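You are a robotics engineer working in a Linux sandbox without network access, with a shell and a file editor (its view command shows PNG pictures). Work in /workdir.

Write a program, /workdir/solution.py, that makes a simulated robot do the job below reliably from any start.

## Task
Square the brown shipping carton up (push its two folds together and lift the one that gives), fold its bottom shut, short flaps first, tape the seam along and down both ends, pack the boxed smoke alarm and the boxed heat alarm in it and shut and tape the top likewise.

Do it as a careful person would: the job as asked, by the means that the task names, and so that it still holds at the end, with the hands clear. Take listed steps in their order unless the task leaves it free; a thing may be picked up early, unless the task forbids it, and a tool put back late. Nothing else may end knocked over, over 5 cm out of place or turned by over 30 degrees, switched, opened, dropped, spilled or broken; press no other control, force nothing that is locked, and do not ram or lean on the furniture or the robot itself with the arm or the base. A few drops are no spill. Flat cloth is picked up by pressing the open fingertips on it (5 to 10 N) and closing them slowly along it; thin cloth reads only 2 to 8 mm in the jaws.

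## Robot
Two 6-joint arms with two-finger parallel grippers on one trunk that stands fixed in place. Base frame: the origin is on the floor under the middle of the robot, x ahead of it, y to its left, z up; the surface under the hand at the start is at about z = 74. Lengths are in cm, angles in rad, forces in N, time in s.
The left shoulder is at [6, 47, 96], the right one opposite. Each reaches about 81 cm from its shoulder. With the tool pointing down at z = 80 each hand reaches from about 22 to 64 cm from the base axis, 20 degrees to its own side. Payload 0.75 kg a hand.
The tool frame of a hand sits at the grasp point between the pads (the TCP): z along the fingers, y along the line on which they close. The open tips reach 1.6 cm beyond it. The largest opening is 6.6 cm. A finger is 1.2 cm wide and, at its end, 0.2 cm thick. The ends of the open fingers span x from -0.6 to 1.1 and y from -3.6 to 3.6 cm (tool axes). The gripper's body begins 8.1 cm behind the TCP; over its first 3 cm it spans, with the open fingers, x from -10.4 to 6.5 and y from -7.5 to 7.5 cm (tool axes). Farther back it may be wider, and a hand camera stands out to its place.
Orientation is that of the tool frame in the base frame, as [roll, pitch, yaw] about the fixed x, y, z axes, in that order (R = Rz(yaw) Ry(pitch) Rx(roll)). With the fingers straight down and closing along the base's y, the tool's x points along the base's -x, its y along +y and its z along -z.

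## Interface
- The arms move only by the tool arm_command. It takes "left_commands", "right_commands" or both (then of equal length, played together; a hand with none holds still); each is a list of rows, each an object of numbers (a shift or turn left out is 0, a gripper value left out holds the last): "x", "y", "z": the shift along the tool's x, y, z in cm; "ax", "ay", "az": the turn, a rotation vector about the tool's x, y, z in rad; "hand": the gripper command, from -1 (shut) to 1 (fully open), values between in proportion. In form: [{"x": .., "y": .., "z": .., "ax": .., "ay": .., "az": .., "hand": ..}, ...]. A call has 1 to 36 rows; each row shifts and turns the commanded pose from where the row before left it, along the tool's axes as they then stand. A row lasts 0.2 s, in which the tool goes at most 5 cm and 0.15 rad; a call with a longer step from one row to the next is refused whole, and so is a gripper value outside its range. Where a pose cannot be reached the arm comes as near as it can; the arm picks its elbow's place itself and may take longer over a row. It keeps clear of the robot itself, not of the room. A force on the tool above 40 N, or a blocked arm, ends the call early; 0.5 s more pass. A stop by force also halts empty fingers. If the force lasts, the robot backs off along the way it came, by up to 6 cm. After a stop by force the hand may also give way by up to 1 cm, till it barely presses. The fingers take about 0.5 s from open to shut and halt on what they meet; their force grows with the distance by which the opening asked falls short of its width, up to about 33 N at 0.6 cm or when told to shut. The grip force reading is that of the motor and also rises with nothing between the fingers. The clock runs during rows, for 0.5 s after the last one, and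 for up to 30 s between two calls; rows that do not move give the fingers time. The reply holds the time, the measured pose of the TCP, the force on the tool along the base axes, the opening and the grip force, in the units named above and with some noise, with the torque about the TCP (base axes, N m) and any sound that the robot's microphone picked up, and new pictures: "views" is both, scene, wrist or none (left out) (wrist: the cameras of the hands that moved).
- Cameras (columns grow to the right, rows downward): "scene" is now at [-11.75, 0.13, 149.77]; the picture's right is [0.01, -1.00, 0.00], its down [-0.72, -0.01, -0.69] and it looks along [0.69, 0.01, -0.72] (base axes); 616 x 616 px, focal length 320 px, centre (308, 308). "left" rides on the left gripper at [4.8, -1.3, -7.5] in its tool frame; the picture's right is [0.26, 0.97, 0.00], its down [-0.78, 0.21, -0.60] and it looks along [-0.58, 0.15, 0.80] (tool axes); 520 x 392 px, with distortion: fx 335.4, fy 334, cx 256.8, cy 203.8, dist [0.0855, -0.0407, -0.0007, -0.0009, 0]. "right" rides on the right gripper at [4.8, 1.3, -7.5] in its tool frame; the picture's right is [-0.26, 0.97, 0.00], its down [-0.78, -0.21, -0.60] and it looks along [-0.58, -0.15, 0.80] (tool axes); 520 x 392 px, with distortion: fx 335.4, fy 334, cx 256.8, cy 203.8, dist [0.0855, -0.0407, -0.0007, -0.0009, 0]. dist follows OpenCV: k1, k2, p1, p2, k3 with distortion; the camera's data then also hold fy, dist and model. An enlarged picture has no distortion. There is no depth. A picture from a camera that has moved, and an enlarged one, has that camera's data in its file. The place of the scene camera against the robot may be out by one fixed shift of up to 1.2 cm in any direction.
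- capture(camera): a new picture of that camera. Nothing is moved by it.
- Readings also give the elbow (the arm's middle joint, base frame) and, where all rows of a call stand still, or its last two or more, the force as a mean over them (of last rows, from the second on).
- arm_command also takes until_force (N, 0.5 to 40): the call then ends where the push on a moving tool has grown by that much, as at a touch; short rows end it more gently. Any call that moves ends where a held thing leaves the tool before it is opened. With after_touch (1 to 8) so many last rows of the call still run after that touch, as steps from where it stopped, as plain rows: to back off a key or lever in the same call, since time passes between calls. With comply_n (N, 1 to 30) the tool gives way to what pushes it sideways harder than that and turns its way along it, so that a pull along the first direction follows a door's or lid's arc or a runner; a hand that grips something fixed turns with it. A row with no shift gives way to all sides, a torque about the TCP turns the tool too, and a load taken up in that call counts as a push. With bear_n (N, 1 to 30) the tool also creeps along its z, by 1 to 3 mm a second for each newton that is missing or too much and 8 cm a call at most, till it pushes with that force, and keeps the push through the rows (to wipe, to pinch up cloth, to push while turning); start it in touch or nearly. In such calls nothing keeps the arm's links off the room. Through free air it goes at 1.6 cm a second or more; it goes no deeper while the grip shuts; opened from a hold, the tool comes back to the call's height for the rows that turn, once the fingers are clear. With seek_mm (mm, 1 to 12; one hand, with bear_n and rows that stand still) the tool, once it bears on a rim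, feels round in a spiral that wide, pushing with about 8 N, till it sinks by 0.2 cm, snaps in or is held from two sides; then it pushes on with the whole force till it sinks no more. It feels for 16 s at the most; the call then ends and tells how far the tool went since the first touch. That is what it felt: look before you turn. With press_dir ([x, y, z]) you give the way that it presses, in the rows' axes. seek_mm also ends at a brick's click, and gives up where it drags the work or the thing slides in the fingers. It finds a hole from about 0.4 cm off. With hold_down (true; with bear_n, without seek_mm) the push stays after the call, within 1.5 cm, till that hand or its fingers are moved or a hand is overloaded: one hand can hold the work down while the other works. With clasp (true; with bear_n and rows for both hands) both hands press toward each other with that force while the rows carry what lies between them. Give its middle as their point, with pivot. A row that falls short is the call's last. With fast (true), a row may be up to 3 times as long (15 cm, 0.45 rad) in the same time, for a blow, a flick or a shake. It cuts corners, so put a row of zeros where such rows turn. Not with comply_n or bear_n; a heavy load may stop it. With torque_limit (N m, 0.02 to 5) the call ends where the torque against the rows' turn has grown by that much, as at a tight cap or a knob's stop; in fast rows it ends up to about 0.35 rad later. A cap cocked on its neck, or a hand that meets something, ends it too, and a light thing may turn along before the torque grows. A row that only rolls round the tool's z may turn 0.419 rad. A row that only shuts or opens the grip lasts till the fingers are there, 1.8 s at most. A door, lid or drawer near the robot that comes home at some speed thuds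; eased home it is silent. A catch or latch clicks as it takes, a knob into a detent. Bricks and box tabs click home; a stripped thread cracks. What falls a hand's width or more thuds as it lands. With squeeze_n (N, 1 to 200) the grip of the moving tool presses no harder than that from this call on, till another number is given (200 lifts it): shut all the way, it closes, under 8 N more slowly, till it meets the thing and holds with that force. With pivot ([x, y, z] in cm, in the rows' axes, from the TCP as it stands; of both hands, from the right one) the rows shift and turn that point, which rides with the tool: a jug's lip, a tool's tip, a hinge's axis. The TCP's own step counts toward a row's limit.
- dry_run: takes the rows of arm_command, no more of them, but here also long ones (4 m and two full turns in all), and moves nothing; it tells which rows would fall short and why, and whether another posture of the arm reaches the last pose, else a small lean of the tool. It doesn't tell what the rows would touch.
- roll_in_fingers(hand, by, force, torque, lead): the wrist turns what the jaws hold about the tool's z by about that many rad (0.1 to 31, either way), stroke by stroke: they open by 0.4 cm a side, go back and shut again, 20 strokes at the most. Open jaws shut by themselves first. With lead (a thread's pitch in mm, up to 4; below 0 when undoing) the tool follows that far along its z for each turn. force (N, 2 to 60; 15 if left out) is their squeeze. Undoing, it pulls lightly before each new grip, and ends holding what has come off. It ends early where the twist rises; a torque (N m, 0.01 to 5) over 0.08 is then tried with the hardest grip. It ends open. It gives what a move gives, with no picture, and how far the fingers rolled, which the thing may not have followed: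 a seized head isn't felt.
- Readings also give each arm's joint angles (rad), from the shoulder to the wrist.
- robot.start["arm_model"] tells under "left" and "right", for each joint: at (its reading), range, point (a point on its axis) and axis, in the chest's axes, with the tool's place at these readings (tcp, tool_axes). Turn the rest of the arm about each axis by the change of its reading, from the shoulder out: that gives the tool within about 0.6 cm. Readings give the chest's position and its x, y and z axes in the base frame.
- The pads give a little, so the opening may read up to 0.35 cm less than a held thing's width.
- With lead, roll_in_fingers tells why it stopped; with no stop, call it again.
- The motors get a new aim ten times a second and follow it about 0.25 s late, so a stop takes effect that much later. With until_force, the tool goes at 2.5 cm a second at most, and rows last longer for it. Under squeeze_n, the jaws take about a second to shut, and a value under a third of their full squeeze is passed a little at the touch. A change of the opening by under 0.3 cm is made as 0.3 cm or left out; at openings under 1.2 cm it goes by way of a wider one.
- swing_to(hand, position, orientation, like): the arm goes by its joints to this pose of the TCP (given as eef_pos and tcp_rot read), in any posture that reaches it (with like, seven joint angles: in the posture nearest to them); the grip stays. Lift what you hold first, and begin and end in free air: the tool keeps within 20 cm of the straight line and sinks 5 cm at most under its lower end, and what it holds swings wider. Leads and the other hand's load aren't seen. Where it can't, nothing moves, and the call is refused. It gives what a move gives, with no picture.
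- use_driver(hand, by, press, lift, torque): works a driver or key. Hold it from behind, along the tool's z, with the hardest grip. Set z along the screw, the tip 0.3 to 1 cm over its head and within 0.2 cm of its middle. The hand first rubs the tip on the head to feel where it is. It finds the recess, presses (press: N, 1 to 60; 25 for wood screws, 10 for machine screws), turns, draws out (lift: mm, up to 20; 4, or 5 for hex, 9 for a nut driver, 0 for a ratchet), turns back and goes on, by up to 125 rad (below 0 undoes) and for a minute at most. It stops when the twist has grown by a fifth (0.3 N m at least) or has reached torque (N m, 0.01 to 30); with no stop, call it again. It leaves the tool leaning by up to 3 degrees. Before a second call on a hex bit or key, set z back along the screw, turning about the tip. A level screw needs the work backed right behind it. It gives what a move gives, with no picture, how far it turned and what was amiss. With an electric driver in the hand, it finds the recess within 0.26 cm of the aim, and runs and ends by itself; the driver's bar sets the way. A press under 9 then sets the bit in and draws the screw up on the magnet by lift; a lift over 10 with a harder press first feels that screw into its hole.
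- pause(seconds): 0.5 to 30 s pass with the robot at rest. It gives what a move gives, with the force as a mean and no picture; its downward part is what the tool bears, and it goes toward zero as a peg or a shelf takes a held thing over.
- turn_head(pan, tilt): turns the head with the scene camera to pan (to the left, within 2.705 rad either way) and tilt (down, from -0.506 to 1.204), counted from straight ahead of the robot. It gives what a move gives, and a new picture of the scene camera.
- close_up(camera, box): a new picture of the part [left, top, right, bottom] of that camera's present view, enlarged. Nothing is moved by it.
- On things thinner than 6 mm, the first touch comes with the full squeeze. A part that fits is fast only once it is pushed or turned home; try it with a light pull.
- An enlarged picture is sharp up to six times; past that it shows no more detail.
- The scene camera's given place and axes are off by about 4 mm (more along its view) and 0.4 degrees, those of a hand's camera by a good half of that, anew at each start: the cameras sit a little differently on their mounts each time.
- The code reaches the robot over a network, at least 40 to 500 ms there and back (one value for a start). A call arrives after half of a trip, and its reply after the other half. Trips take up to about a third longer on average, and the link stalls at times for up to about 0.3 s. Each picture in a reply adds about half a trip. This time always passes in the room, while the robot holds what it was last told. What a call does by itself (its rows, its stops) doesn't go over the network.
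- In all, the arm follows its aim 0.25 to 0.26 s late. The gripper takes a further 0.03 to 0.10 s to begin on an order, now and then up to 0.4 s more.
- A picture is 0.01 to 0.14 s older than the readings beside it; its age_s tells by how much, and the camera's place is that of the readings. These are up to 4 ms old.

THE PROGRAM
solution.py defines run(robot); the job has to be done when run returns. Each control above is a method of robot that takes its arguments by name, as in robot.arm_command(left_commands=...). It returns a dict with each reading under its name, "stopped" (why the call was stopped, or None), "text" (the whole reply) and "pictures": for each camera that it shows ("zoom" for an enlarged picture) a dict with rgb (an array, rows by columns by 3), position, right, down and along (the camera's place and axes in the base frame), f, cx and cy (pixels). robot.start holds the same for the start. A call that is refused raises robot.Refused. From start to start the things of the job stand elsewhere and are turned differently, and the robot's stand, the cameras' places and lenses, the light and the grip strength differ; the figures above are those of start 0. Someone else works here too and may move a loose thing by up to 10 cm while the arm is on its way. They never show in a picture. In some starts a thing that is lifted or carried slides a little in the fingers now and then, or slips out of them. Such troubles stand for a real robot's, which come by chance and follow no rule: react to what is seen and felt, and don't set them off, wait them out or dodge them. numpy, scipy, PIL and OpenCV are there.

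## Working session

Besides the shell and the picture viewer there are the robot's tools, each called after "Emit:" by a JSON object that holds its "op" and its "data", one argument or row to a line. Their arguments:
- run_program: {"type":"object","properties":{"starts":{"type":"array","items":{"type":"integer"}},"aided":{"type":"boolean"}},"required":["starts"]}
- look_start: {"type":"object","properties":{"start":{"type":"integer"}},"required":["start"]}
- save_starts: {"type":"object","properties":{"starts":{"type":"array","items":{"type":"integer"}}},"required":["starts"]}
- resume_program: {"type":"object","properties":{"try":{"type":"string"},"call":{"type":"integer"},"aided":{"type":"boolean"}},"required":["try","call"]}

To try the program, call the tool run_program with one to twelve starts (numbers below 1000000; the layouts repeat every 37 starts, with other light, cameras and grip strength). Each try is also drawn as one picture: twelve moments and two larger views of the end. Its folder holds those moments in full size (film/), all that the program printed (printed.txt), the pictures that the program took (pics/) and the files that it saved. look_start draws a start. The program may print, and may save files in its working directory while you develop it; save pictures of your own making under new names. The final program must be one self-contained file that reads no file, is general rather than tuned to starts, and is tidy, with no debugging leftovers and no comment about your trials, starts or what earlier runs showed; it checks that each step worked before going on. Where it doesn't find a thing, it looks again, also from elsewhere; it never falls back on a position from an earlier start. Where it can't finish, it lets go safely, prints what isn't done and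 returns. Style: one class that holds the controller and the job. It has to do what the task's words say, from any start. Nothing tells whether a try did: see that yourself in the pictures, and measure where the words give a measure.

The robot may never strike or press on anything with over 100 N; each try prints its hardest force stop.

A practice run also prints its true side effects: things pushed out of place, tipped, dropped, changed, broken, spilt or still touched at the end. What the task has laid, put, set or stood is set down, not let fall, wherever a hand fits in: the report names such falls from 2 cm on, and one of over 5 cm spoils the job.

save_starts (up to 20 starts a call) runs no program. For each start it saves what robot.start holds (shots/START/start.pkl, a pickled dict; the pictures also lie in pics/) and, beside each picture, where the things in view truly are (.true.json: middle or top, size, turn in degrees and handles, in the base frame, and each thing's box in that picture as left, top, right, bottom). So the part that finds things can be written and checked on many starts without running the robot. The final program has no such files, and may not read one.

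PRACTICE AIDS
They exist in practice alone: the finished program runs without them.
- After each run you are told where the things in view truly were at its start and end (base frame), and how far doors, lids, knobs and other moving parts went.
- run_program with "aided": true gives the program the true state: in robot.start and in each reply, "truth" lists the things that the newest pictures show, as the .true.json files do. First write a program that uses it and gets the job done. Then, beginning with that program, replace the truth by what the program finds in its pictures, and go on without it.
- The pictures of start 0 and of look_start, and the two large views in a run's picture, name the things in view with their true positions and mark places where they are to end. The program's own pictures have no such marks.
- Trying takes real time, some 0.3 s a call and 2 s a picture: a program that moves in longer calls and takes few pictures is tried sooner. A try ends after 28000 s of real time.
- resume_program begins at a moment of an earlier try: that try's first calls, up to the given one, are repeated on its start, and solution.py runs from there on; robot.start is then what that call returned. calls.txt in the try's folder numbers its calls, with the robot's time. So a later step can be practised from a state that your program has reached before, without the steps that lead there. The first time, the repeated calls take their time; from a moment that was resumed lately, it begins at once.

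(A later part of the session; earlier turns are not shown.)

```bash
cd /workdir && cat src/a_head.py src/b_things.py
```

```text
"""Erects a flat shipping carton, tapes its bottom, packs two boxed alarms and tapes its top.

Lengths are in cm, forces in N and angles in degrees, except for joint angles (rad).
A carton's frame has y along the seam, z up, and its origin in the middle of the
opening that faces up, level with the hinges of the short flaps.
"""
import re
from contextlib import suppress
from functools import partial
from itertools import cycle, product
from typing import NamedTuple, Optional

import cv2
import numpy as np
from scipy.optimize import least_squares, minimize
from scipy.spatial.transform import Rotation

SIDE = {"left": 1, "right": -1}
OTHER = {"left": "right", "right": "left"}
UP = np.array([0.0, 0.0, 1.0])
DOWN = np.diag([-1.0, 1.0, -1.0])  # fingers down, closing along y


class Trouble(Exception):
    """A step of the job did not work."""


def vec(*values):
    return np.array(values, float)


def unit(v):
    return v / np.linalg.norm(v)


def turn(rotvec):
    return Rotation.from_rotvec(rotvec).as_matrix()


def rotvec(rot):
    return Rotation.from_matrix(rot).as_rotvec()


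def rx(angle):
    return turn([np.radians(angle), 0, 0])


def ry(angle):
    return turn([0, np.radians(angle), 0])


def rz(angle):
    return turn([0, 0, np.radians(angle)])


def sin(angle):
    return np.sin(np.radians(angle))


def cos(angle):
    return np.cos(np.radians(angle))


def wrap(angle, period=360):
    return (angle + period / 2) % period - period / 2


class Place(NamedTuple):
    """An upright frame."""
    origin: np.ndarray
    yaw: float

    @property
    def rot(self):
        return rz(self.yaw)

    def at(self, x, y, z):
        return self.origin + self.rot @ vec(x, y, z)

    def local(self, point):
        return (point - self.origin) @ self.rot

    def raised(self, height):
        return Place(self.origin + height * UP, self.yaw)

    def level(self, z):
        return self.raised(z - self.origin[2])

    def toward(self, other, share):
        return Place(self.origin + share * (other.origin - self.origin),
                     self.yaw + share * (other.yaw - self.yaw))

    def distance(self, other):
        return np.linalg.norm((other.origin - self.origin)[:2])


class Frame(NamedTuple):
    """The frame of a thing that need not be upright."""
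    origin: np.ndarray
    rot: np.ndarray

    @classmethod
    def held(cls, pose, grasp):
        """From the pose of the tool, and from its pose in the thing's frame."""
        rot = pose.rot @ grasp.rot.T
        return cls(pose.pos - rot @ grasp.pos, rot)

    def local(self, point):
        return (point - self.origin) @ self.rot


# ---------------------------------------------------------------------------- the arms

SHOULDER = {"left": vec(6, 47, 96), "right": vec(6, -47, 96)}
JOINT_SIGN = {"left": vec(-1, 1, 1, -1, 1, -1), "right": np.ones(6)}
JOINT_LOW = vec(-3.054, -1.815, 0.035, -3.054, 0.1, -3.054)  # the wrist bends one way only
JOINT_HIGH = vec(3.054, 1.221, 3.106, 3.054, 2.199, 3.054)
UPPER_ARM, FOREARM, HAND = vec(5.96, 0, 30), 30.0, 19.98
STIFFNESS = vec(74, 270, 280, 74, 160, 11)  # N m / rad
FRICTION = vec(2.8, 0.6, 7.1, 3.8, 4.5, 2.6) / 1000  # rad by which a moving joint trails
SHOULDER_FRICTION = 0.029  # more of it, per metre that the hand reaches out
SAG = 9.2  # weight of the hand that the controller does not make up for
OPEN = 6.6


def forward(hand, q):
    """TCP position, tool axes and Jacobian (m, rad) at the joint angles q."""
    upper = turn([0, 0, q[0]]) @ turn([0, q[1], 0])
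    lower = upper @ turn([0, q[2], 0])
    rolled = lower @ turn([0, 0, q[3]])
    rot = rolled @ turn([0, q[4], 0]) @ turn([0, 0, q[5]])
    elbow = SHOULDER[hand] + upper @ UPPER_ARM
    wrist = elbow + FOREARM * lower[:, 2]
    tcp = wrist + HAND * rot[:, 2]
    axes = np.array([UP, upper[:, 1], upper[:, 1], lower[:, 2], rolled[:, 1], rot[:, 2]])
    pivots = np.array([SHOULDER[hand]] * 2 + [elbow] + [wrist] * 3)
    return tcp, rot, np.vstack([np.cross(axes, tcp - pivots).T / 100, axes.T])


def inverse(hand, pos, rot):
    """Joint angles for a pose; out of reach, the arm is stretched toward it."""
    wrist = pos - HAND * rot[:, 2] - SHOULDER[hand]
    upper, offset = np.linalg.norm(UPPER_ARM), np.arctan2(UPPER_ARM[0], UPPER_ARM[2])
    bend = np.arccos(np.clip((wrist @ wrist - upper ** 2 - FOREARM ** 2) / (2 * upper * FOREARM), -1, 1))
    waist = np.arctan2(wrist[1], wrist[0])
    shoulder = (np.arctan2(np.hypot(*wrist[:2]), wrist[2]) - offset
                - np.arctan2(FOREARM * np.sin(bend), upper + FOREARM * np.cos(bend)))
    rest = (turn([0, 0, waist]) @ turn([0, shoulder + bend + offset, 0])).T @ rot
    return vec(waist, shoulder, bend + offset, np.arctan2(rest[1, 2], rest[0, 2]),
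               np.arccos(np.clip(rest[2, 2], -1, 1)), np.arctan2(rest[2, 1], -rest[2, 0]))


class Aim(NamedTuple):
    """A pose of the TCP, the opening, and the force and torque (N m) to exert there."""
    pos: np.ndarray
    rot: np.ndarray
    jaw: Optional[float] = None
    wrench: np.ndarray = np.zeros(6)

    @classmethod
    def touching(cls, point, rot, tip, jaw=None, force=(0, 0, 0)):
        """Puts the tool's point `tip` at `point` and pushes there with `force`."""
        lever = rot @ tip
        return cls(point - lever, rot, jaw, np.r_[force, np.cross(lever, force) / 100])

    def shifted(self, shift):
        return self._replace(pos=self.pos + shift)

    def slack(self):
        return self._replace(wrench=np.zeros(6))

    def toward(self, other, share):
        return Aim(self.pos + share * (other.pos - self.pos),
                   self.rot @ turn(share * rotvec(self.rot.T @ other.rot)), other.jaw,
                   self.wrench + share * (other.wrench - self.wrench))

    def steps_to(self, other, shift, angle):
        """How many rows it takes to the other aim, with the push changing gently, too."""
        return max(1, int(np.ceil(max(np.linalg.norm(other.pos - self.pos) / shift,
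                                      np.linalg.norm(rotvec(self.rot.T @ other.rot)) / angle,
                                      np.linalg.norm((other.wrench - self.wrench)[:3]) / 4))))


def offset_pose(hand, pose, offset):
    """Where the tool is if the joints stand that far from those of the pose."""
    return Aim(*forward(hand, inverse(hand, pose.pos, pose.rot) + offset)[:2])


def joint_margin(hand, aims):
    """How far (rad) the arm keeps from its limits and from being stretched along these aims."""
    q = np.array([inverse(hand, aim.pos, aim.rot) for aim in aims])
    if len(q) > 1 and np.abs(np.diff(q, axis=0)).max() > np.pi:
        return -1.0
    return min((q - JOINT_LOW).min(), (JOINT_HIGH - q).min(), q[:, 2].min() - 0.3)


def hand_outline(jaw):
    """Points on the outside of the gripper, in its tool frame."""
    points = []
    for share in np.linspace(0, 1, 5):
        half, thick, z = 0.6 + 2.3 * share, 0.2 + 2.5 * share, 1.6 - 6.2 * share
        points += [(x * half, y * (jaw / 2 + t), z) for x in (-1, 1) for y in (-1, 1) for t in (0, thick)]
    for xs, ys, zs in (((-2, 2), (-7.5, -4, 0, 4, 7.5), (-7.3, -9.8)), ((2, 6.3), (-2.5, 2.5), (-6.8, -9)),
                       ((-11.5, -8, -4), (-2.7, 2.7), (-9.7, -13.8)), ((-4, 3), (-3.5, 3.5), (-16, -23))):
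        points += [(x, y, z) for x in xs for y in ys for z in zs]
    return np.array(points, float)


def leaning(hand, lean, roll=0, forward_lean=0):
    """Tool axes that lean toward the hand's own side; at roll 0 they close along x, camera below."""
    side = SIDE[hand]
    return ry(forward_lean) @ rx(-side * lean) @ rz(-side * (90 + roll)) @ DOWN


HOME = {hand: Aim(vec(30, side * 40, 112), leaning(hand, 20, -60)) for hand, side in SIDE.items()}

# ---------------------------------------------------------------------------- the things

TABLE, DECK, DECK_EDGE = 74.0, 83.3, 18.3  # the deck is the plate that carries the arms
BOARD = 0.35
LENGTH, WIDTH, HEIGHT, FLAP = 24.0, 17.0, 12.6, 8.6  # of the carton, inside
END, FLANK = LENGTH / 2 + BOARD, WIDTH / 2 + BOARD  # outer faces, from its middle
FLAT = LENGTH + WIDTH
TUBE = HEIGHT + 2 * FLAP - 0.2
AJAR = 4  # the least angle of the short walls that tells an opened carton from a flat one
HINGES = {"bottom": TABLE + 20.85, "top": TABLE + 12.43}  # of the short flaps, with that end up
CLASPS = {"bottom": (TABLE + TUBE / 2, 0, OPEN), "top": (TABLE + 9.3, -90, 4.4)}  # z, pitch and opening of the hands
WORK, TAPING = Place(vec(37.5, -5, TABLE), 0), Place(vec(37.5, -14.5, TABLE), 49)  # where both arms get at it
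TIP_LEAN = 58
BOX = vec(10.4, 5.2, 10.4)
BOX_WEIGHT, GUN_WEIGHT = 1.7, 4.0
BOXES = {"smoke alarm": "red", "heat alarm": "blue"}

# The gun's frame: x from the handle to the roller, z along the roller; it travels toward -y.
GUN_MIDDLE, GUN_ROLLER = vec(0, 0, 2.9), vec(14.3, -5.15, 2.95)
ROLLER, TAIL = 1.05, -4.7  # its radius, and its height at the ends of a strip
HANDLE = 2.2  # as the jaws read it
GUN_GIVE = 0.2  # cm by which the roller yields to each newton, unseen by the joints
GUN_GRASP = Aim(vec(-4.2, -1.69, 2.7), ry(-45) @ DOWN @ rz(180))
GUN_SAG = 8  # by which it turns in the pads, until its handle lies against the palm

TIP = vec(0, 0, 1.6)
UPPER_CORNER, LOWER_CORNER = vec(-0.6, 0, 1.6), vec(0.6, 0, 1.6)  # of a leaning hand's tips


def clearance(points, place, size):
    """Distance of points from a cuboid that stands on `place`."""
    outside = np.abs(place.local(points) - size[2] / 2 * UP) - size / 2
    return (np.linalg.norm(np.maximum(outside, 0), axis=1) + np.minimum(outside.max(axis=1), 0)).min()
```

```bash
cd /workdir && cat src/c_motion.py
```

```text
class CartonPacker:
    """The controller of both arms, and the job."""

    def __init__(self, robot):
        self.robot = robot
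        self.reply = robot.start
        self.aim, self.commanded, self.loaded, self.heading, self.trim = {}, {}, {}, {}, {}
        self.jaw = {hand: None for hand in SIDE}
        self.correction = np.zeros(6)  # of the scene camera: a shift and a turn
        self.offset = {hand: np.zeros(6) for hand in SIDE}  # of the joints, from what they read
        self.table_tint = np.zeros(3)
        self.overview = None
        self.gripping, self.put_back = None, None  # the hand that has a box or the gun, and how to be rid of it
        self.seen = {}  # the shape and place of each thing when it was last found
        self.carton = None
        self.astray = set()  # the boxes that were reached for and not set down
        self.gun_home, self.gun_grasp = None, GUN_GRASP
        self.rises = cycle((0.78, 0.68, 0.86, 0.6))  # heights at which to try the right fold
        self.heard = []
        self.taped = set()  # the ends that have had a whole strip
        for hand in SIDE:
            self.restart_from(hand, self.reading(hand))

    # ------------------------------------------------------------------------ motion

    def reading(self, hand):
        rot = Rotation.from_euler("xyz", self.reply[hand + "_tcp_rot"]).as_matrix()
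        return Aim(np.array(self.reply[hand + "_eef_pos"], float), rot)

    def measured(self, hand):
        return offset_pose(hand, self.reading(hand), self.offset[hand])

    def tool_point(self, hand, tip):
        pose = self.measured(hand)
        return pose.pos + pose.rot @ tip

    def miss(self, hand):
        """How far the hand reads off its aim."""
        return self.measured(hand).pos - self.aim[hand].pos

    def opening(self, hand):
        return self.reply[hand + "_gripper_width"]

    def restart_from(self, hand, pose):
        self.commanded[hand], self.aim[hand] = pose, offset_pose(hand, pose, self.offset[hand])
        self.loaded[hand] = inverse(hand, pose.pos, pose.rot) + self.offset[hand]
        self.heading[hand], self.trim[hand] = np.zeros(6), np.zeros(6)

    def command_for(self, hand, aim):
        """The pose to command so that the soft, sticky joints come to rest at the aim."""
        q = inverse(hand, aim.pos, aim.rot)
        pos, rot, jacobian = forward(hand, q)
        if np.linalg.norm(pos - aim.pos) > 1.5:
            raise Trouble(f"the {hand} hand cannot reach {aim.pos.round()}")
        lever = jacobian.T @ np.r_[UP, np.cross(-0.1 * rot[:, 2], UP)]
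        loaded = q + (jacobian.T @ aim.wrench + SAG * lever) / STIFFNESS
        self.heading[hand] = np.clip(self.heading[hand] + (loaded - self.loaded[hand]) / 0.002, -1, 1)
        self.loaded[hand] = loaded
        friction = FRICTION + SHOULDER_FRICTION * abs(lever[1]) * np.eye(6)[1]
        q = loaded + friction * self.heading[hand] + self.trim[hand] - self.offset[hand]
        low = JOINT_LOW + vec(0, 0, 0.22, 0, -0.1, 0)
        return Aim(*forward(hand, np.clip(q, low + 0.01, JOINT_HIGH - 0.01))[:2], aim.jaw)

    def play(self, steps):
        """Runs one row per aim; `steps` has a list of equal length for each moving hand."""
        hands = list(steps)
        poses, sources = [[self.commanded[hand] for hand in hands]], []
        for index, aims in enumerate(zip(*steps.values())):
            before, after = poses[-1], [self.command_for(hand, aim) for hand, aim in zip(hands, aims)]
            parts = max(a.steps_to(b, 4.9, 0.145) for a, b in zip(before, after))
            poses += [[a.toward(b, (i + 1) / parts) for a, b in zip(before, after)] for i in range(parts)]
            sources += [index] * parts
        for first in range(0, len(sources), 36):
            chunk = poses[first:first + 37]
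            self.reply = self.robot.arm_command(**{
                hand + "_commands": [self.row(hand, a[i], b[i]) for a, b in zip(chunk, chunk[1:])]
                for i, hand in enumerate(hands)})
            self.heard += re.findall("rip|snap", "".join(re.findall("heard:.*", self.reply["text"])))
            if self.reply["stopped"] or "out of reach" in self.reply["text"]:
                row = re.search(r"row (\d+)", self.reply["stopped"] or "")
                done = sources[min(first + int(row.group(1)), len(sources) - 1)] if row else 0
                rest = {hand: aims[done:] for hand, aims in steps.items()}
                return self.after_stop(rest)
            self.commanded.update(zip(hands, chunk[-1]))
        self.aim.update({hand: aims[-1] for hand, aims in steps.items()})

    def after_stop(self, rest):
        """Goes on if the jaws merely lost touch with something that they were pushing."""
        reason, aims = self.reply["stopped"], dict(self.aim)
        for hand in SIDE if reason else rest:
            self.restart_from(hand, self.reading(hand))
            self.jaw[hand] = None
        if not reason or "left the tool" not in reason:
            raise Trouble(reason or "a pose was out of reach")
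        if self.gripping and f"({self.gripping} hand)" in reason:
            self.gripping = None
            raise Trouble("a thing slipped out of the fingers")
        count = len(next(iter(rest.values())))
        self.play({hand: rest.get(hand, [aims[hand]] * count) for hand in SIDE})

    def row(self, hand, before, after):
        values = np.r_[(after.pos - before.pos) @ before.rot, rotvec(before.rot.T @ after.rot)]
        row = dict(zip(("x", "y", "z", "ax", "ay", "az"), values.tolist()))
        if after.jaw is not None and after.jaw != self.jaw[hand]:
            self.jaw[hand] = after.jaw
            row["hand"] = 2 * after.jaw / OPEN - 1
        return row

    def move(self, speed=3.0, **ways):
        """Takes hands in straight lines, side by side, through an aim or a list of aims each."""
        ways = {hand: [self.aim[hand]] + (way if isinstance(way, list) else [way]) for hand, way in ways.items()}
        steps = {hand: [] for hand in ways}
        for leg in range(1, min(map(len, ways.values()))):
            count = max(way[leg - 1].steps_to(way[leg], speed, 0.04 + 0.03 * speed) for way in ways.values())
            for hand, way in ways.items():
                steps[hand] += [way[leg - 1].toward(way[leg], (i + 1) / count) for i in range(count)]
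        self.play(steps)

    def move_both(self, pairs, speed=3.0):
        self.move(speed, **{hand: [pair[hand] for pair in pairs] for hand in pairs[0]})

    def travel(self, **goals):
        """Takes hands by their joints to far poses, never lower than the line from start to goal."""
        ends = {hand: [inverse(hand, aim.pos, aim.rot) for aim in (self.aim[hand], goal)]
                for hand, goal in goals.items()}
        count = 2 + int(max((np.abs(b - a) * vec(15, 13, 11, 8, 8, 7.5)).max() for a, b in ends.values()))
        outline, shares, steps = hand_outline(OPEN), np.linspace(0, 1, count + 1), {}
        for hand, (start, end) in ends.items():
            poses = [forward(hand, start + share * (end - start))[:2] for share in shares]
            lows = np.array([pos[2] + (outline @ rot[2]).min() for pos, rot in poses])
            lifts = np.maximum(lows[0] + shares * (lows[-1] - lows[0]) - lows, 0)
            steps[hand] = [self.aim[hand].toward(goals[hand], share)._replace(pos=pos + lift * UP, rot=rot)
                           for share, (pos, rot), lift in zip(shares, poses, lifts)][1:]
        self.play(steps)

    def settle(self, *hands, tolerance=0.15, tries=3):
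        """Trims the commands until hands in free air read what they are aimed at."""
        for _ in range(tries):
            off = [hand for hand in hands if np.linalg.norm(self.miss(hand)) > tolerance]
            if not off:
                return
            for hand in off:
                aim, pose = self.aim[hand], self.measured(hand)
                error = inverse(hand, aim.pos, aim.rot) - inverse(hand, pose.pos, pose.rot)
                self.trim[hand] = np.clip(self.trim[hand] + 0.8 * error, -0.04, 0.04)
                self.heading[hand] = np.where(np.abs(error) > 0.0015, np.sign(error), self.heading[hand])
            self.play({hand: [self.aim[hand]] for hand in off})

    def felt(self, hand):
        """The force on the hand beyond the one it is aimed to exert, judged by how its joints are bent."""
        aim, pose = self.aim[hand], self.measured(hand)
        q = inverse(hand, pose.pos, pose.rot)
        bent = q - inverse(hand, aim.pos, aim.rot)
        return np.linalg.lstsq(forward(hand, q)[2][:3].T / STIFFNESS[:, None], bent, rcond=None)[0]

    def touch_down(self, *hands):
        """Lowers hands until both their motors and their lag tell of a touch, and aims them at where they rest."""
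        def rests(hand):
            force = self.reply[hand + "_force"][2]
            return force > friction.setdefault(hand, force) + 2.5 and (self.felt(hand)[2] > 5 or self.miss(hand)[2] > 0.45)

        free, friction = hands, {}
        for _ in range(18):
            self.move(0.11, **{hand: self.aim[hand].shifted(-0.2 * UP) for hand in free})
            self.note("q down", *[np.r_[self.tool_point(hand, TIP)[2], self.miss(hand)[2], self.felt(hand)[2], self.reply[hand + "_force"][2]] for hand in hands])
            free = [hand for hand in free if not rests(hand)]
            if not free:
                self.aim.update({hand: self.aim[hand].shifted(self.miss(hand)[2] * UP) for hand in hands})
                return
        raise Trouble("a hand found nothing to rest on")

    def grip(self, hand, width, put_back):
        self.play({hand: [self.aim[hand]._replace(jaw=0)] * 3})
        if abs(self.opening(hand) - width) > 0.6:
            raise Trouble(f"the {hand} hand missed what it was to take")
        self.gripping, self.put_back = hand, put_back

    def release(self, hand, jaw=OPEN):
        self.gripping = None
        self.play({hand: [self.aim[hand]._replace(jaw=jaw)] * 3})

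    def lift(self, height, *hands):
        """Takes the push off and then raises hands straight up from where they are."""
        relaxed = {hand: self.aim[hand].slack()._replace(pos=self.measured(hand).pos) for hand in hands}
        self.move(2.0, **{hand: [aim, aim.shifted(height * UP)] for hand, aim in relaxed.items()})

    def drag(self, name, start, goal, contacts, hover):
        """Slides a thing under open fingertips; `contacts` has each hand's point and axes in the thing's frame."""
        def pressing(place, heights, press=0.0):
            aims = {}
            for (hand, (spot, rot)), height in zip(contacts.items(), np.broadcast_to(heights, len(contacts))):
                pull = 0.4 * unit(goal.at(*spot) - start.at(*spot) + 0.01)
                aims[hand] = Aim.touching(place.at(*spot) + height * UP, place.rot @ rot, LOWER_CORNER, OPEN,
                                          press * (pull - UP))
            return aims

        self.travel(**pressing(start, 14))
        self.move(**pressing(start, hover))
        self.settle(*contacts)
        self.confirm(name)
        self.move(0.5, **pressing(start, 0.6))
        self.touch_down(*contacts)
        levels = [min(self.aim[hand].pos[2] - aim.pos[2], 0.1) for hand, aim in pressing(start, 0).items()]
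        self.move_both([pressing(start.toward(goal, share), levels, 9) for share in np.linspace(0, 1, 5)], 1.2)
        self.lift(16, *contacts)
        self.go_home(*contacts)

    def clasp(self, name, clasping, way, squeeze):
        """Carries a thing between both hands; `clasping` gives their aims for a stage of the way, a gap and a push."""
        def raised(stage, gap, height):
            return {hand: aim.shifted(height * UP) for hand, aim in clasping(stage, gap).items()}

        first, last = way[0], way[-1]
        self.travel(**raised(first, 5, 16))
        self.move(2.0, **clasping(first, 3))
        self.settle(*SIDE)
        self.confirm(name)
        self.move_both([clasping(first)] + [clasping(stage, 0, squeeze) for stage in way], 1.2)
        self.note("clasped")
        self.move_both([clasping(last), clasping(last, 3)], 1.0)
        self.move(**raised(last, 6, 16))
        self.go_home(*SIDE)

    def swing(self, hand, pose):
        """Takes a hand in free air to a pose by the robot's own means, after which its command is known exactly."""
        joints = np.insert(inverse(hand, pose.pos, pose.rot) * JOINT_SIGN[hand], 2, 0)
        self.reply = self.robot.swing_to(hand=hand, position=pose.pos.tolist(), like=joints.tolist(),
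                                         orientation=Rotation.from_matrix(pose.rot).as_euler("xyz").tolist())
        self.restart_from(hand, pose)

    def go_home(self, *hands):
        for hand in hands:
            self.trim[hand] = np.zeros(6)
        self.travel(**{hand: HOME[hand] for hand in hands})

    def retreat(self, hand):
        """Lets go of whatever a hand touches and takes it out of the way."""
        pose = self.measured(hand)._replace(jaw=min(self.opening(hand) + 2.5, OPEN))
        back = -3 * pose.rot[:, 2]
        for shift in (0.3 * UP, back, back + max(106 - pose.pos[2], 0) * UP):
            with suppress(Trouble):
                self.move(2.0, **{hand: [pose.shifted(shift)] * 2})
        try:
            self.go_home(hand)
        except Trouble:
            self.swing(hand, HOME[hand])

    def clear_hands(self):
        """Puts back what is held and takes both hands out of the way."""
        holder = self.gripping
        if holder and self.opening(holder) > 1:
            pose = self.measured(holder)
            for height in (5, max(116 - pose.pos[2], 5)):
                with suppress(Trouble):
                    self.move(2.0, **{holder: pose.shifted(height * UP)})
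            self.retreat(OTHER[holder])
            with suppress(Trouble):
                self.put_back()
        self.gripping = None
        for hand in SIDE:
            if np.linalg.norm(self.measured(hand).pos - HOME[hand].pos) > 3:
                self.retreat(hand)

    def persist(self, action, *args, tries=4):
        """Does something that begins by looking, and begins it again if it goes wrong."""
        for _ in range(tries - 1):
            try:
                return action(*args)
            except Trouble as trouble:
                self.note("retry", action.__name__, trouble, loud=True)
                self.clear_hands()
        return action(*args)
```

```bash
cd /workdir && cat src/b_vision.py src/d_see.py
```

```text
# ---------------------------------------------------------------------------- seeing
# A shape is a function of the camera's place in the thing's own frame. It gives, for each
# colour, the convex solids of that colour as sets of points.

def cuboid(xs, ys, zs):
    return np.array(list(product(xs, ys, zs)), float)


SHUT_FINGERS = np.vstack([cuboid((-0.35, 0.35), (-0.1, 0.1), [1.6]), cuboid((-1.5, 1.5), (-1.35, 1.35), [-1.5])])

BOX_SPOTS = np.vstack([cuboid(range(-14, 18, 2), range(-24, 24, 2), [DECK]),
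                       cuboid(range(20, 72, 2), range(-44, 42, 2), [TABLE])])

SEEN_TIP = vec(0, 0, 1.25)  # where a picture shows them to end
CAMERA_PLAY = vec(0.8, 0.8, 0.8, 0.006, 0.006, 0.006)  # how far the camera may be off (cm, rad) ...
JOINT_PLAY = np.radians([0.5, 0.3, 0.4, 2, 2, 2])  # ... and the joints
# Where the fingertips are shown: x, distance to either side, z, lean and forward lean.
POSTURES = ((28, 30, 102, 0, 10), (26, 14, 94, 0, 25), (34, 12, 96, 0, 15), (36, 6, 92, 45, -5),
            (38, 8, 94, 50, -15), (26, 6, 98, 60, 20), (26, 26, 102, 60, 25), (38, 28, 92, 40, 35),
            (36, 30, 94, 35, -20), (26, 30, 102, 25, -10))


def box_shape(colour):
    x, y, z = BOX / vec(2, 2, 1)

    def shape(eye):
        sides = [cuboid([end], (-y, y), (0, z)) for end in (-x, x) if eye[0] / end > 1]
        return {colour: [cuboid((-x, x), (-y, y), (z - 2.2, z))] + sides}
    return shape


def fallen_box_shape(colour):
    """A box on one of its broad faces, its top toward y."""
    x, z, y = BOX / vec(2, 1, 2)

    def shape(eye):
        sides = [cuboid([end], (-y, y), (0, z)) for end in (-x, x) if eye[0] / end > 1]
        sides += [cuboid((-x, x), [end], (0, z)) for end in (-y, y) if eye[1] / end > 1]
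        return {colour: [cuboid((-x, x), (y - 2.2, y), [z])] + sides, "white": [cuboid((-x, x), (-y, y - 2.2), [z])]}
    return shape


def cylinder(x, y, radius, zs):
    return np.array([(x + radius * cos(a), y + radius * sin(a), z) for z in zs for a in range(0, 360, 15)])


def gun_shape(eye):
    handle = np.array([(x, -1.69 + 1.2 * cos(a), 2.9 + 1.8 * sin(a)) for x in (-15.35, -2.2) for a in range(0, 360, 30)])
    roll, roller = cylinder(3.8, 0.92, 5.35, (0.55, 5.35)), cylinder(*GUN_ROLLER[:2], 1.1, (0.55, 5.35))
    edge_on = abs(unit(eye)[2]) < 0.3
    return {"red": [handle], "roll": [np.vstack([roll, roller]) if edge_on else roll]}


def tube_shape(eye, angle):
    """The carton lying on a long wall, its short walls at that angle; flat, it has its middle at the origin."""
    angle = np.clip(angle, 0, 135)
    wall, out = WIDTH * vec(cos(angle), sin(angle)), BOARD * vec(-sin(angle), cos(angle))
    left, right, lift = vec(0, BOARD), vec(LENGTH, BOARD), vec(0, BOARD)
    section = [left - lift, right - lift, right - out, right + wall - out,
               right + wall + lift, left + wall + lift, left + wall + out, left + out]
    return {"card": [np.array([(x, FLAT / 2 - across, z) for across, z in section for x in (-TUBE / 2, TUBE / 2)])]}


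def carton_shape(eye, bend, hinges):
    """The standing carton, its upper long flaps bent inward by that angle."""
    bend = np.clip(bend, -25, 90)
    rim = FLANK - FLAP * sin(bend)
    return {"card": [np.vstack([cuboid((-FLANK, FLANK), (-END, END), (TABLE - hinges, 1.2 * BOARD)),
                                cuboid((-rim, rim), (BOARD - END, END - BOARD), [BOARD + FLAP * cos(bend)])])]}


def tints(rgb):
    """Brightness, redness and yellowness of each pixel; shadows change only the first."""
    red, green, blue = cv2.split(np.log(cv2.GaussianBlur(rgb.astype(np.float32), (0, 0), 0.9) + 4))
    return np.dstack([np.maximum(red, blue), red - green, green - blue])


class View:
    """A picture of the scene camera, whose place and axes are put right by `correction`."""

    def __init__(self, picture, correction, table_tint=np.zeros(3)):
        self.picture, self.tint = picture, tints(picture["rgb"]) - table_tint.astype(np.float32)
        self.correct(correction)
        light, red, yellow = cv2.split(self.tint)
        grey = np.clip(-5 * (red + yellow + 0.1), 0, 1) * (red > -0.35)
        doubt = 1 - grey * np.clip(0.1 - light, 0.6, 0.9)  # grey may be the robot, in front of the thing
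        deck = self.mask([cuboid((0, DECK_EDGE), (-70, 70), [DECK])], 0, light.shape[::-1])
        glare = np.where((light + table_tint[0] > np.log(230)) & (yellow < -0.12), 0.2, -1)

        def evidence(excess):
            excess = np.clip(excess, -1, 1)
            return np.where(excess < 0, excess * doubt, excess)

        is_red, is_tape = (red - 0.6 * yellow - 0.3) / 0.15, np.minimum(yellow - 0.22, red - 0.15) / 0.06
        is_card = np.minimum((red + 0.6 * yellow - 0.06) / 0.03, -is_red)
        self.evidence = {"card": np.where(deck, -0.1, evidence(is_card)),
                         "red": np.maximum(evidence(is_red), glare),
                         "blue": np.maximum(evidence((-red - 0.38) / 0.1), glare),
                         "white": np.minimum(2 * grey - 1, np.clip(5 * (light + 0.6), -1, 1)),
                         "tape": evidence(is_tape),
                         "roll": evidence(np.maximum(is_red, is_tape)),
                         "dark": np.clip(np.minimum(-5 * (light + 0.95), 8 * (red + 0.4)), -1, 1)}

    def correct(self, correction):
        self.position = self.picture["position"] + correction[:3]
        self.axes = turn(correction[3:]) @ np.array([self.picture[axis] for axis in ("right", "down", "along")])

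    def pixels(self, points):
        seen = (points - self.position) @ self.axes.T
        return self.picture["f"] * seen[..., :2] / seen[..., 2:] + vec(self.picture["cx"], self.picture["cy"])

    def scale(self, point):
        """Pixels to the centimetre at that point."""
        return self.picture["f"] / ((point - self.position) @ self.axes[2])

    def sample(self, layer, points):
        columns, rows = np.clip(self.pixels(points), 0, vec(*layer.shape[1::-1]) - 1).astype(int).T
        return layer[rows, columns]

    def mask(self, solids, corner, size):
        mask = np.zeros(size[::-1], np.uint8)
        for solid in solids:
            outline = cv2.convexHull(np.round(16 * (self.pixels(solid) - corner - 0.5)).astype(np.int32))
            cv2.fillConvexPoly(mask, outline, 1, shift=4)
        return mask

    def cover(self, shape, place, *form):
        """The evidence within a shape's outline, in square centimetres and as a share of it."""
        total, area, rot = 0.0, 1.0, place.rot
        for colour, solids in shape(place.local(self.position), *form).items():
            layer, solids = self.evidence[colour], [place.origin + solid @ rot.T for solid in solids]
            pixels = self.pixels(np.vstack(solids))
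            low = np.clip(pixels.min(axis=0).astype(int) - 1, 0, np.array(layer.shape[::-1]) - 1)
            high = np.clip(pixels.max(axis=0).astype(int) + 2, low + 1, layer.shape[::-1])
            mask = self.mask(solids, low, high - low)
            total += float((layer[low[1]:high[1], low[0]:high[0]] * mask).sum())
            area += cv2.countNonZero(mask)
        return total / self.scale(place.origin) ** 2, total / area

    def climb(self, shape, posed, count):
        """The values near zero at which `posed` puts the shape over the most evidence."""
        values = np.zeros(count)
        for size in (2, -0.6, 0.3):
            simplex = values + size * np.eye(count + 1, count, -1)
            values = minimize(lambda values: -self.cover(shape, *posed(values))[0], values, method="Nelder-Mead",
                              options={"initial_simplex": simplex, "xatol": 0.03, "fatol": 0.3}).x
        return values

    def fit(self, shape, guess, *form):
        """The best place near the guess and the best form, and their share of evidence."""
        def posed(values):
            return (Place(guess.at(*values[:2], 0), guess.yaw + 4 * values[2]), *(form + 4 * values[3:]))

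        best = posed(self.climb(shape, posed, 3 + len(form)))
        return (*best, self.cover(shape, *best)[1])

    def fit_grasp(self, shape, pose, grasp):
        """How a thing sits between pads that close along its y, and the share of evidence."""
        def slid(values):
            return Aim(grasp.pos + vec(values[0], 0, values[1]), ry(3 * values[2]) @ grasp.rot)

        best = slid(self.climb(shape, lambda values: [Frame.held(pose, slid(values))], 3))
        return best, self.cover(shape, Frame.held(pose, best))[1]

    def search(self, shape, spots, yaws, forms):
        """The likeliest place and form of a shape whose first solid is over one of the spots."""
        guesses = []
        for form in forms:
            colour, solids = next(iter(shape(UP, *form).items()))
            middle = solids[0].mean(axis=0)
            layer = cv2.dilate(self.evidence[colour], np.ones((5, 5)))
            guesses += [(Place(spot - rz(yaw) @ (middle * vec(1, 1, 0)), yaw), *form) for yaw in yaws
                        for spot in spots[self.sample(layer, spots + middle[2] * UP) > 0.5]]
        guesses = sorted(guesses, key=lambda guess: -self.cover(shape, *guess)[0])[:5]
        fits = [self.fit(shape, *guess)[:-1] for guess in guesses]
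        return max(fits, key=lambda fit: self.cover(shape, *fit)[0], default=None)

    def fingertips(self, pose):
        """The pixel at which the tips of a hand's shut fingers are seen, and how clearly."""
        tip = pose.pos + pose.rot @ TIP
        radius, reach = (int(size * self.scale(tip)) for size in (1.6, 3.5))
        corner = self.pixels(tip).astype(int) - radius
        disc = cv2.circle(np.zeros((2 * radius + 1,) * 2, np.float32), (radius, radius), radius, 1, -1)
        fingers = self.mask([pose.pos + SHUT_FINGERS @ pose.rot.T], corner, disc.shape)
        template = disc * (fingers - fingers[disc > 0].mean()).astype(np.float32)
        window = cv2.getRectSubPix(self.evidence["dark"], (2 * (radius + reach) + 1,) * 2,
                                   tuple(map(float, corner + radius)))
        _, match, _, found = cv2.minMaxLoc(cv2.matchTemplate(window, template, cv2.TM_CCORR))
        return self.pixels(tip) + found - reach, match / np.abs(template).sum()

    # ------------------------------------------------------------------------ looking

    def look(self, centre=None, size=0):
        """The scene, or so many centimetres all round a point of it."""
        if centre is None or self.overview is None:
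            picture = self.robot.capture(camera="scene")["pictures"]["scene"]
            self.overview = View(picture, self.correction, self.table_tint)
        if centre is None:
            return self.overview
        limit = vec(*self.overview.tint.shape[1::-1])
        half = min(size * self.overview.scale(centre), limit.min() / 2)
        middle = np.clip(self.overview.pixels(centre), half, limit - half)
        box = np.r_[middle - half, middle + half].astype(int).tolist()
        return View(self.robot.close_up(camera="scene", box=box)["pictures"]["zoom"], self.correction, self.table_tint)

    def look_at(self, shape, place, *form):
        points = np.vstack(sum(shape(UP, *form).values(), []))
        low, high = points.min(axis=0), points.max(axis=0)
        return self.look(place.at(*(low + high) / 2), np.linalg.norm(high - low) / 2 + 7)

    def face(self, pan=0.0, tilt=1.1):
        self.reply = self.robot.turn_head(pan=pan, tilt=tilt)
        self.overview = View(self.reply["pictures"]["scene"], self.correction, self.table_tint)

    def edge_on(self, hand, point, lean, forward_lean):
        """Shut fingertips at that point, turned so that the scene camera sees their sharp outline."""
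        along = leaning(hand, lean, 0, forward_lean)[:, 2]
        closing = unit(np.cross(along, point - self.overview.position))
        return Aim.touching(point, np.column_stack([np.cross(closing, along), closing, along]), TIP, 0)

    def sight_fingertips(self):
        """Shows the fingertips to the scene camera in many postures; gives the clear sightings."""
        sightings = []
        for x, spread, z, *leans in POSTURES:
            middle = vec(x, -8, z)
            self.travel(**{hand: self.edge_on(hand, middle + vec(0, side * spread, 0), *leans)
                           for hand, side in SIDE.items()})
            view = self.look(middle, spread + 8)
            for hand in SIDE:
                pixel, match = view.fingertips(self.reading(hand))
                self.note("tip", hand, self.tool_point(hand, TIP), (pixel - view.pixels(self.tool_point(hand, TIP))) / view.scale(middle), match)
                if match > 0.75:
                    sightings.append((hand, self.reading(hand), view, pixel))
        self.go_home(*SIDE)
        return sightings

    def calibrate(self):
        """Learns the table's colour, how the camera sits and how far the joints stand from what they read."""
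        self.face()
        tint = self.overview.sample(self.overview.tint, cuboid(range(28, 54), range(-70, 10), [TABLE]))
        tint = tint[tint[:, 2] > 0.6 * np.percentile(tint[:, 2], 60)]
        self.table_tint = np.median(tint[tint[:, 1] < np.percentile(tint[:, 1], 20) + 0.03], axis=0)

        def misses(values):
            self.correction = values[:6] * CAMERA_PLAY
            self.offset = dict(zip(SIDE, values[6:].reshape(2, 6) * JOINT_PLAY))
            for hand, reading, view, pixel in sightings:
                view.correct(self.correction)
                pose = offset_pose(hand, reading, self.offset[hand])
                tip = pose.pos + pose.rot @ SEEN_TIP
                yield (view.pixels(tip) - pixel) / view.scale(tip)

        def errors(values):
            spreads = np.ravel(list(misses(values))) / 0.12
            return np.r_[spreads / (1 + spreads ** 2 / 4) ** 0.25, values]

        sightings = []
        for _ in range(3):
            self.offset = {hand: np.zeros(6) for hand in SIDE}
            sightings += self.sight_fingertips()
            for limit in (1.0, 0.5, 0.5):
                values = least_squares(errors, np.zeros(18)).x
                sightings = [seen for seen, miss in zip(sightings, list(misses(values))) if np.hypot(*miss) < limit]
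            self.note("calibrated", len(sightings), self.correction * np.repeat([1, 57.3], 3), *[57.3 * o for o in self.offset.values()], np.std(list(misses(values))))
            if all(sum(seen[0] == hand for seen in sightings) >= 7 for hand in SIDE):
                self.overview = None
                return
        raise Trouble("the fingertips were not seen clearly")

    def find(self, name, shape, spots, yaws, forms=((),), guess=None):
        """Looks for a thing where it is expected, then all over, then with the head turned; gives place and form."""
        for gaze in ((), (), (0.35, 0.95), (-0.45, 0.95)):
            if gaze:
                self.face(*gaze)
            guess = guess or self.look().search(shape, spots, yaws, forms)
            *found, share = self.look_at(shape, *guess).fit(shape, *guess) if guess else [0]
            if gaze:
                self.face()
            self.note("seen", name, *found[:1], share, *found[1:])
            if share > 0.3 and found[0].distance(guess[0]) < 5:
                self.seen[name] = (lambda eye: shape(eye, *found[1:])), found[0]
                return found
            guess = None
        raise Trouble(f"the {name} was not found")

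    def confirm(self, name):
        """Checks that a thing is where it was found, as far as the hands next to it let that be seen."""
        shape, place = self.seen[name]
        view = self.look_at(shape, place)
        best = view.fit(shape, place)[0]
        (area, share), (best_area, _) = view.cover(shape, place), view.cover(shape, best)
        self.note("still", place, best, area, best_area, share)
        leeway = 1.2 if name == "carton" else 0.5
        if share < 0.05 or best_area > min(1.1 * area + 2, area + 25) and best.distance(place) > leeway:
            raise Trouble(f"the {name} has been moved")

    def find_box(self, name):
        return self.find(name, box_shape(BOXES[name]), BOX_SPOTS, range(0, 180, 30))[0]

    def find_fallen(self, name):
        """The place of a box if it lies on a broad face."""
        shape = fallen_box_shape(BOXES[name])
        guess = self.look().search(shape, BOX_SPOTS, range(0, 360, 30), [()])
        place, share = self.look_at(shape, *guess).fit(shape, *guess) if guess else (None, 0)
        self.note("fallen", name, place, share, loud=True)
        self.seen[name] = shape, place
        return place if share > 0.42 else None

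    def find_gun(self):
        spots = cuboid(range(20, 64, 2), range(-80, -28, 2), [TABLE])
        return self.find("tape gun", gun_shape, spots, range(-180, 180, 20))[0]

    def find_tube(self, guess=None):
        """The place of the lying carton, and the angle of its short walls."""
        spots = cuboid(range(24, 60, 4), range(-44, 24, 4), [TABLE])
        tube, angle = self.find("carton", tube_shape, spots, range(-45, 46, 15), [[2], [25], [55], [88]], guess)
        return tube, np.clip(angle, 0, 135)

    def find_carton(self, end, is_open=False):
        """Notes where the carton stands with that end up; gives how far its upper long flaps are bent in."""
        spots = cuboid(range(22, 60, 3), range(-36, 20, 3), [HINGES[end]])
        shape, bend = partial(carton_shape, hinges=HINGES[end]), 0 if is_open else 62
        place = self.carton.level(HINGES[end])
        self.carton, bend = self.find("carton", shape, spots, place.yaw + np.arange(-45, 46, 15), [[bend]], (place, bend))
        return bend
```

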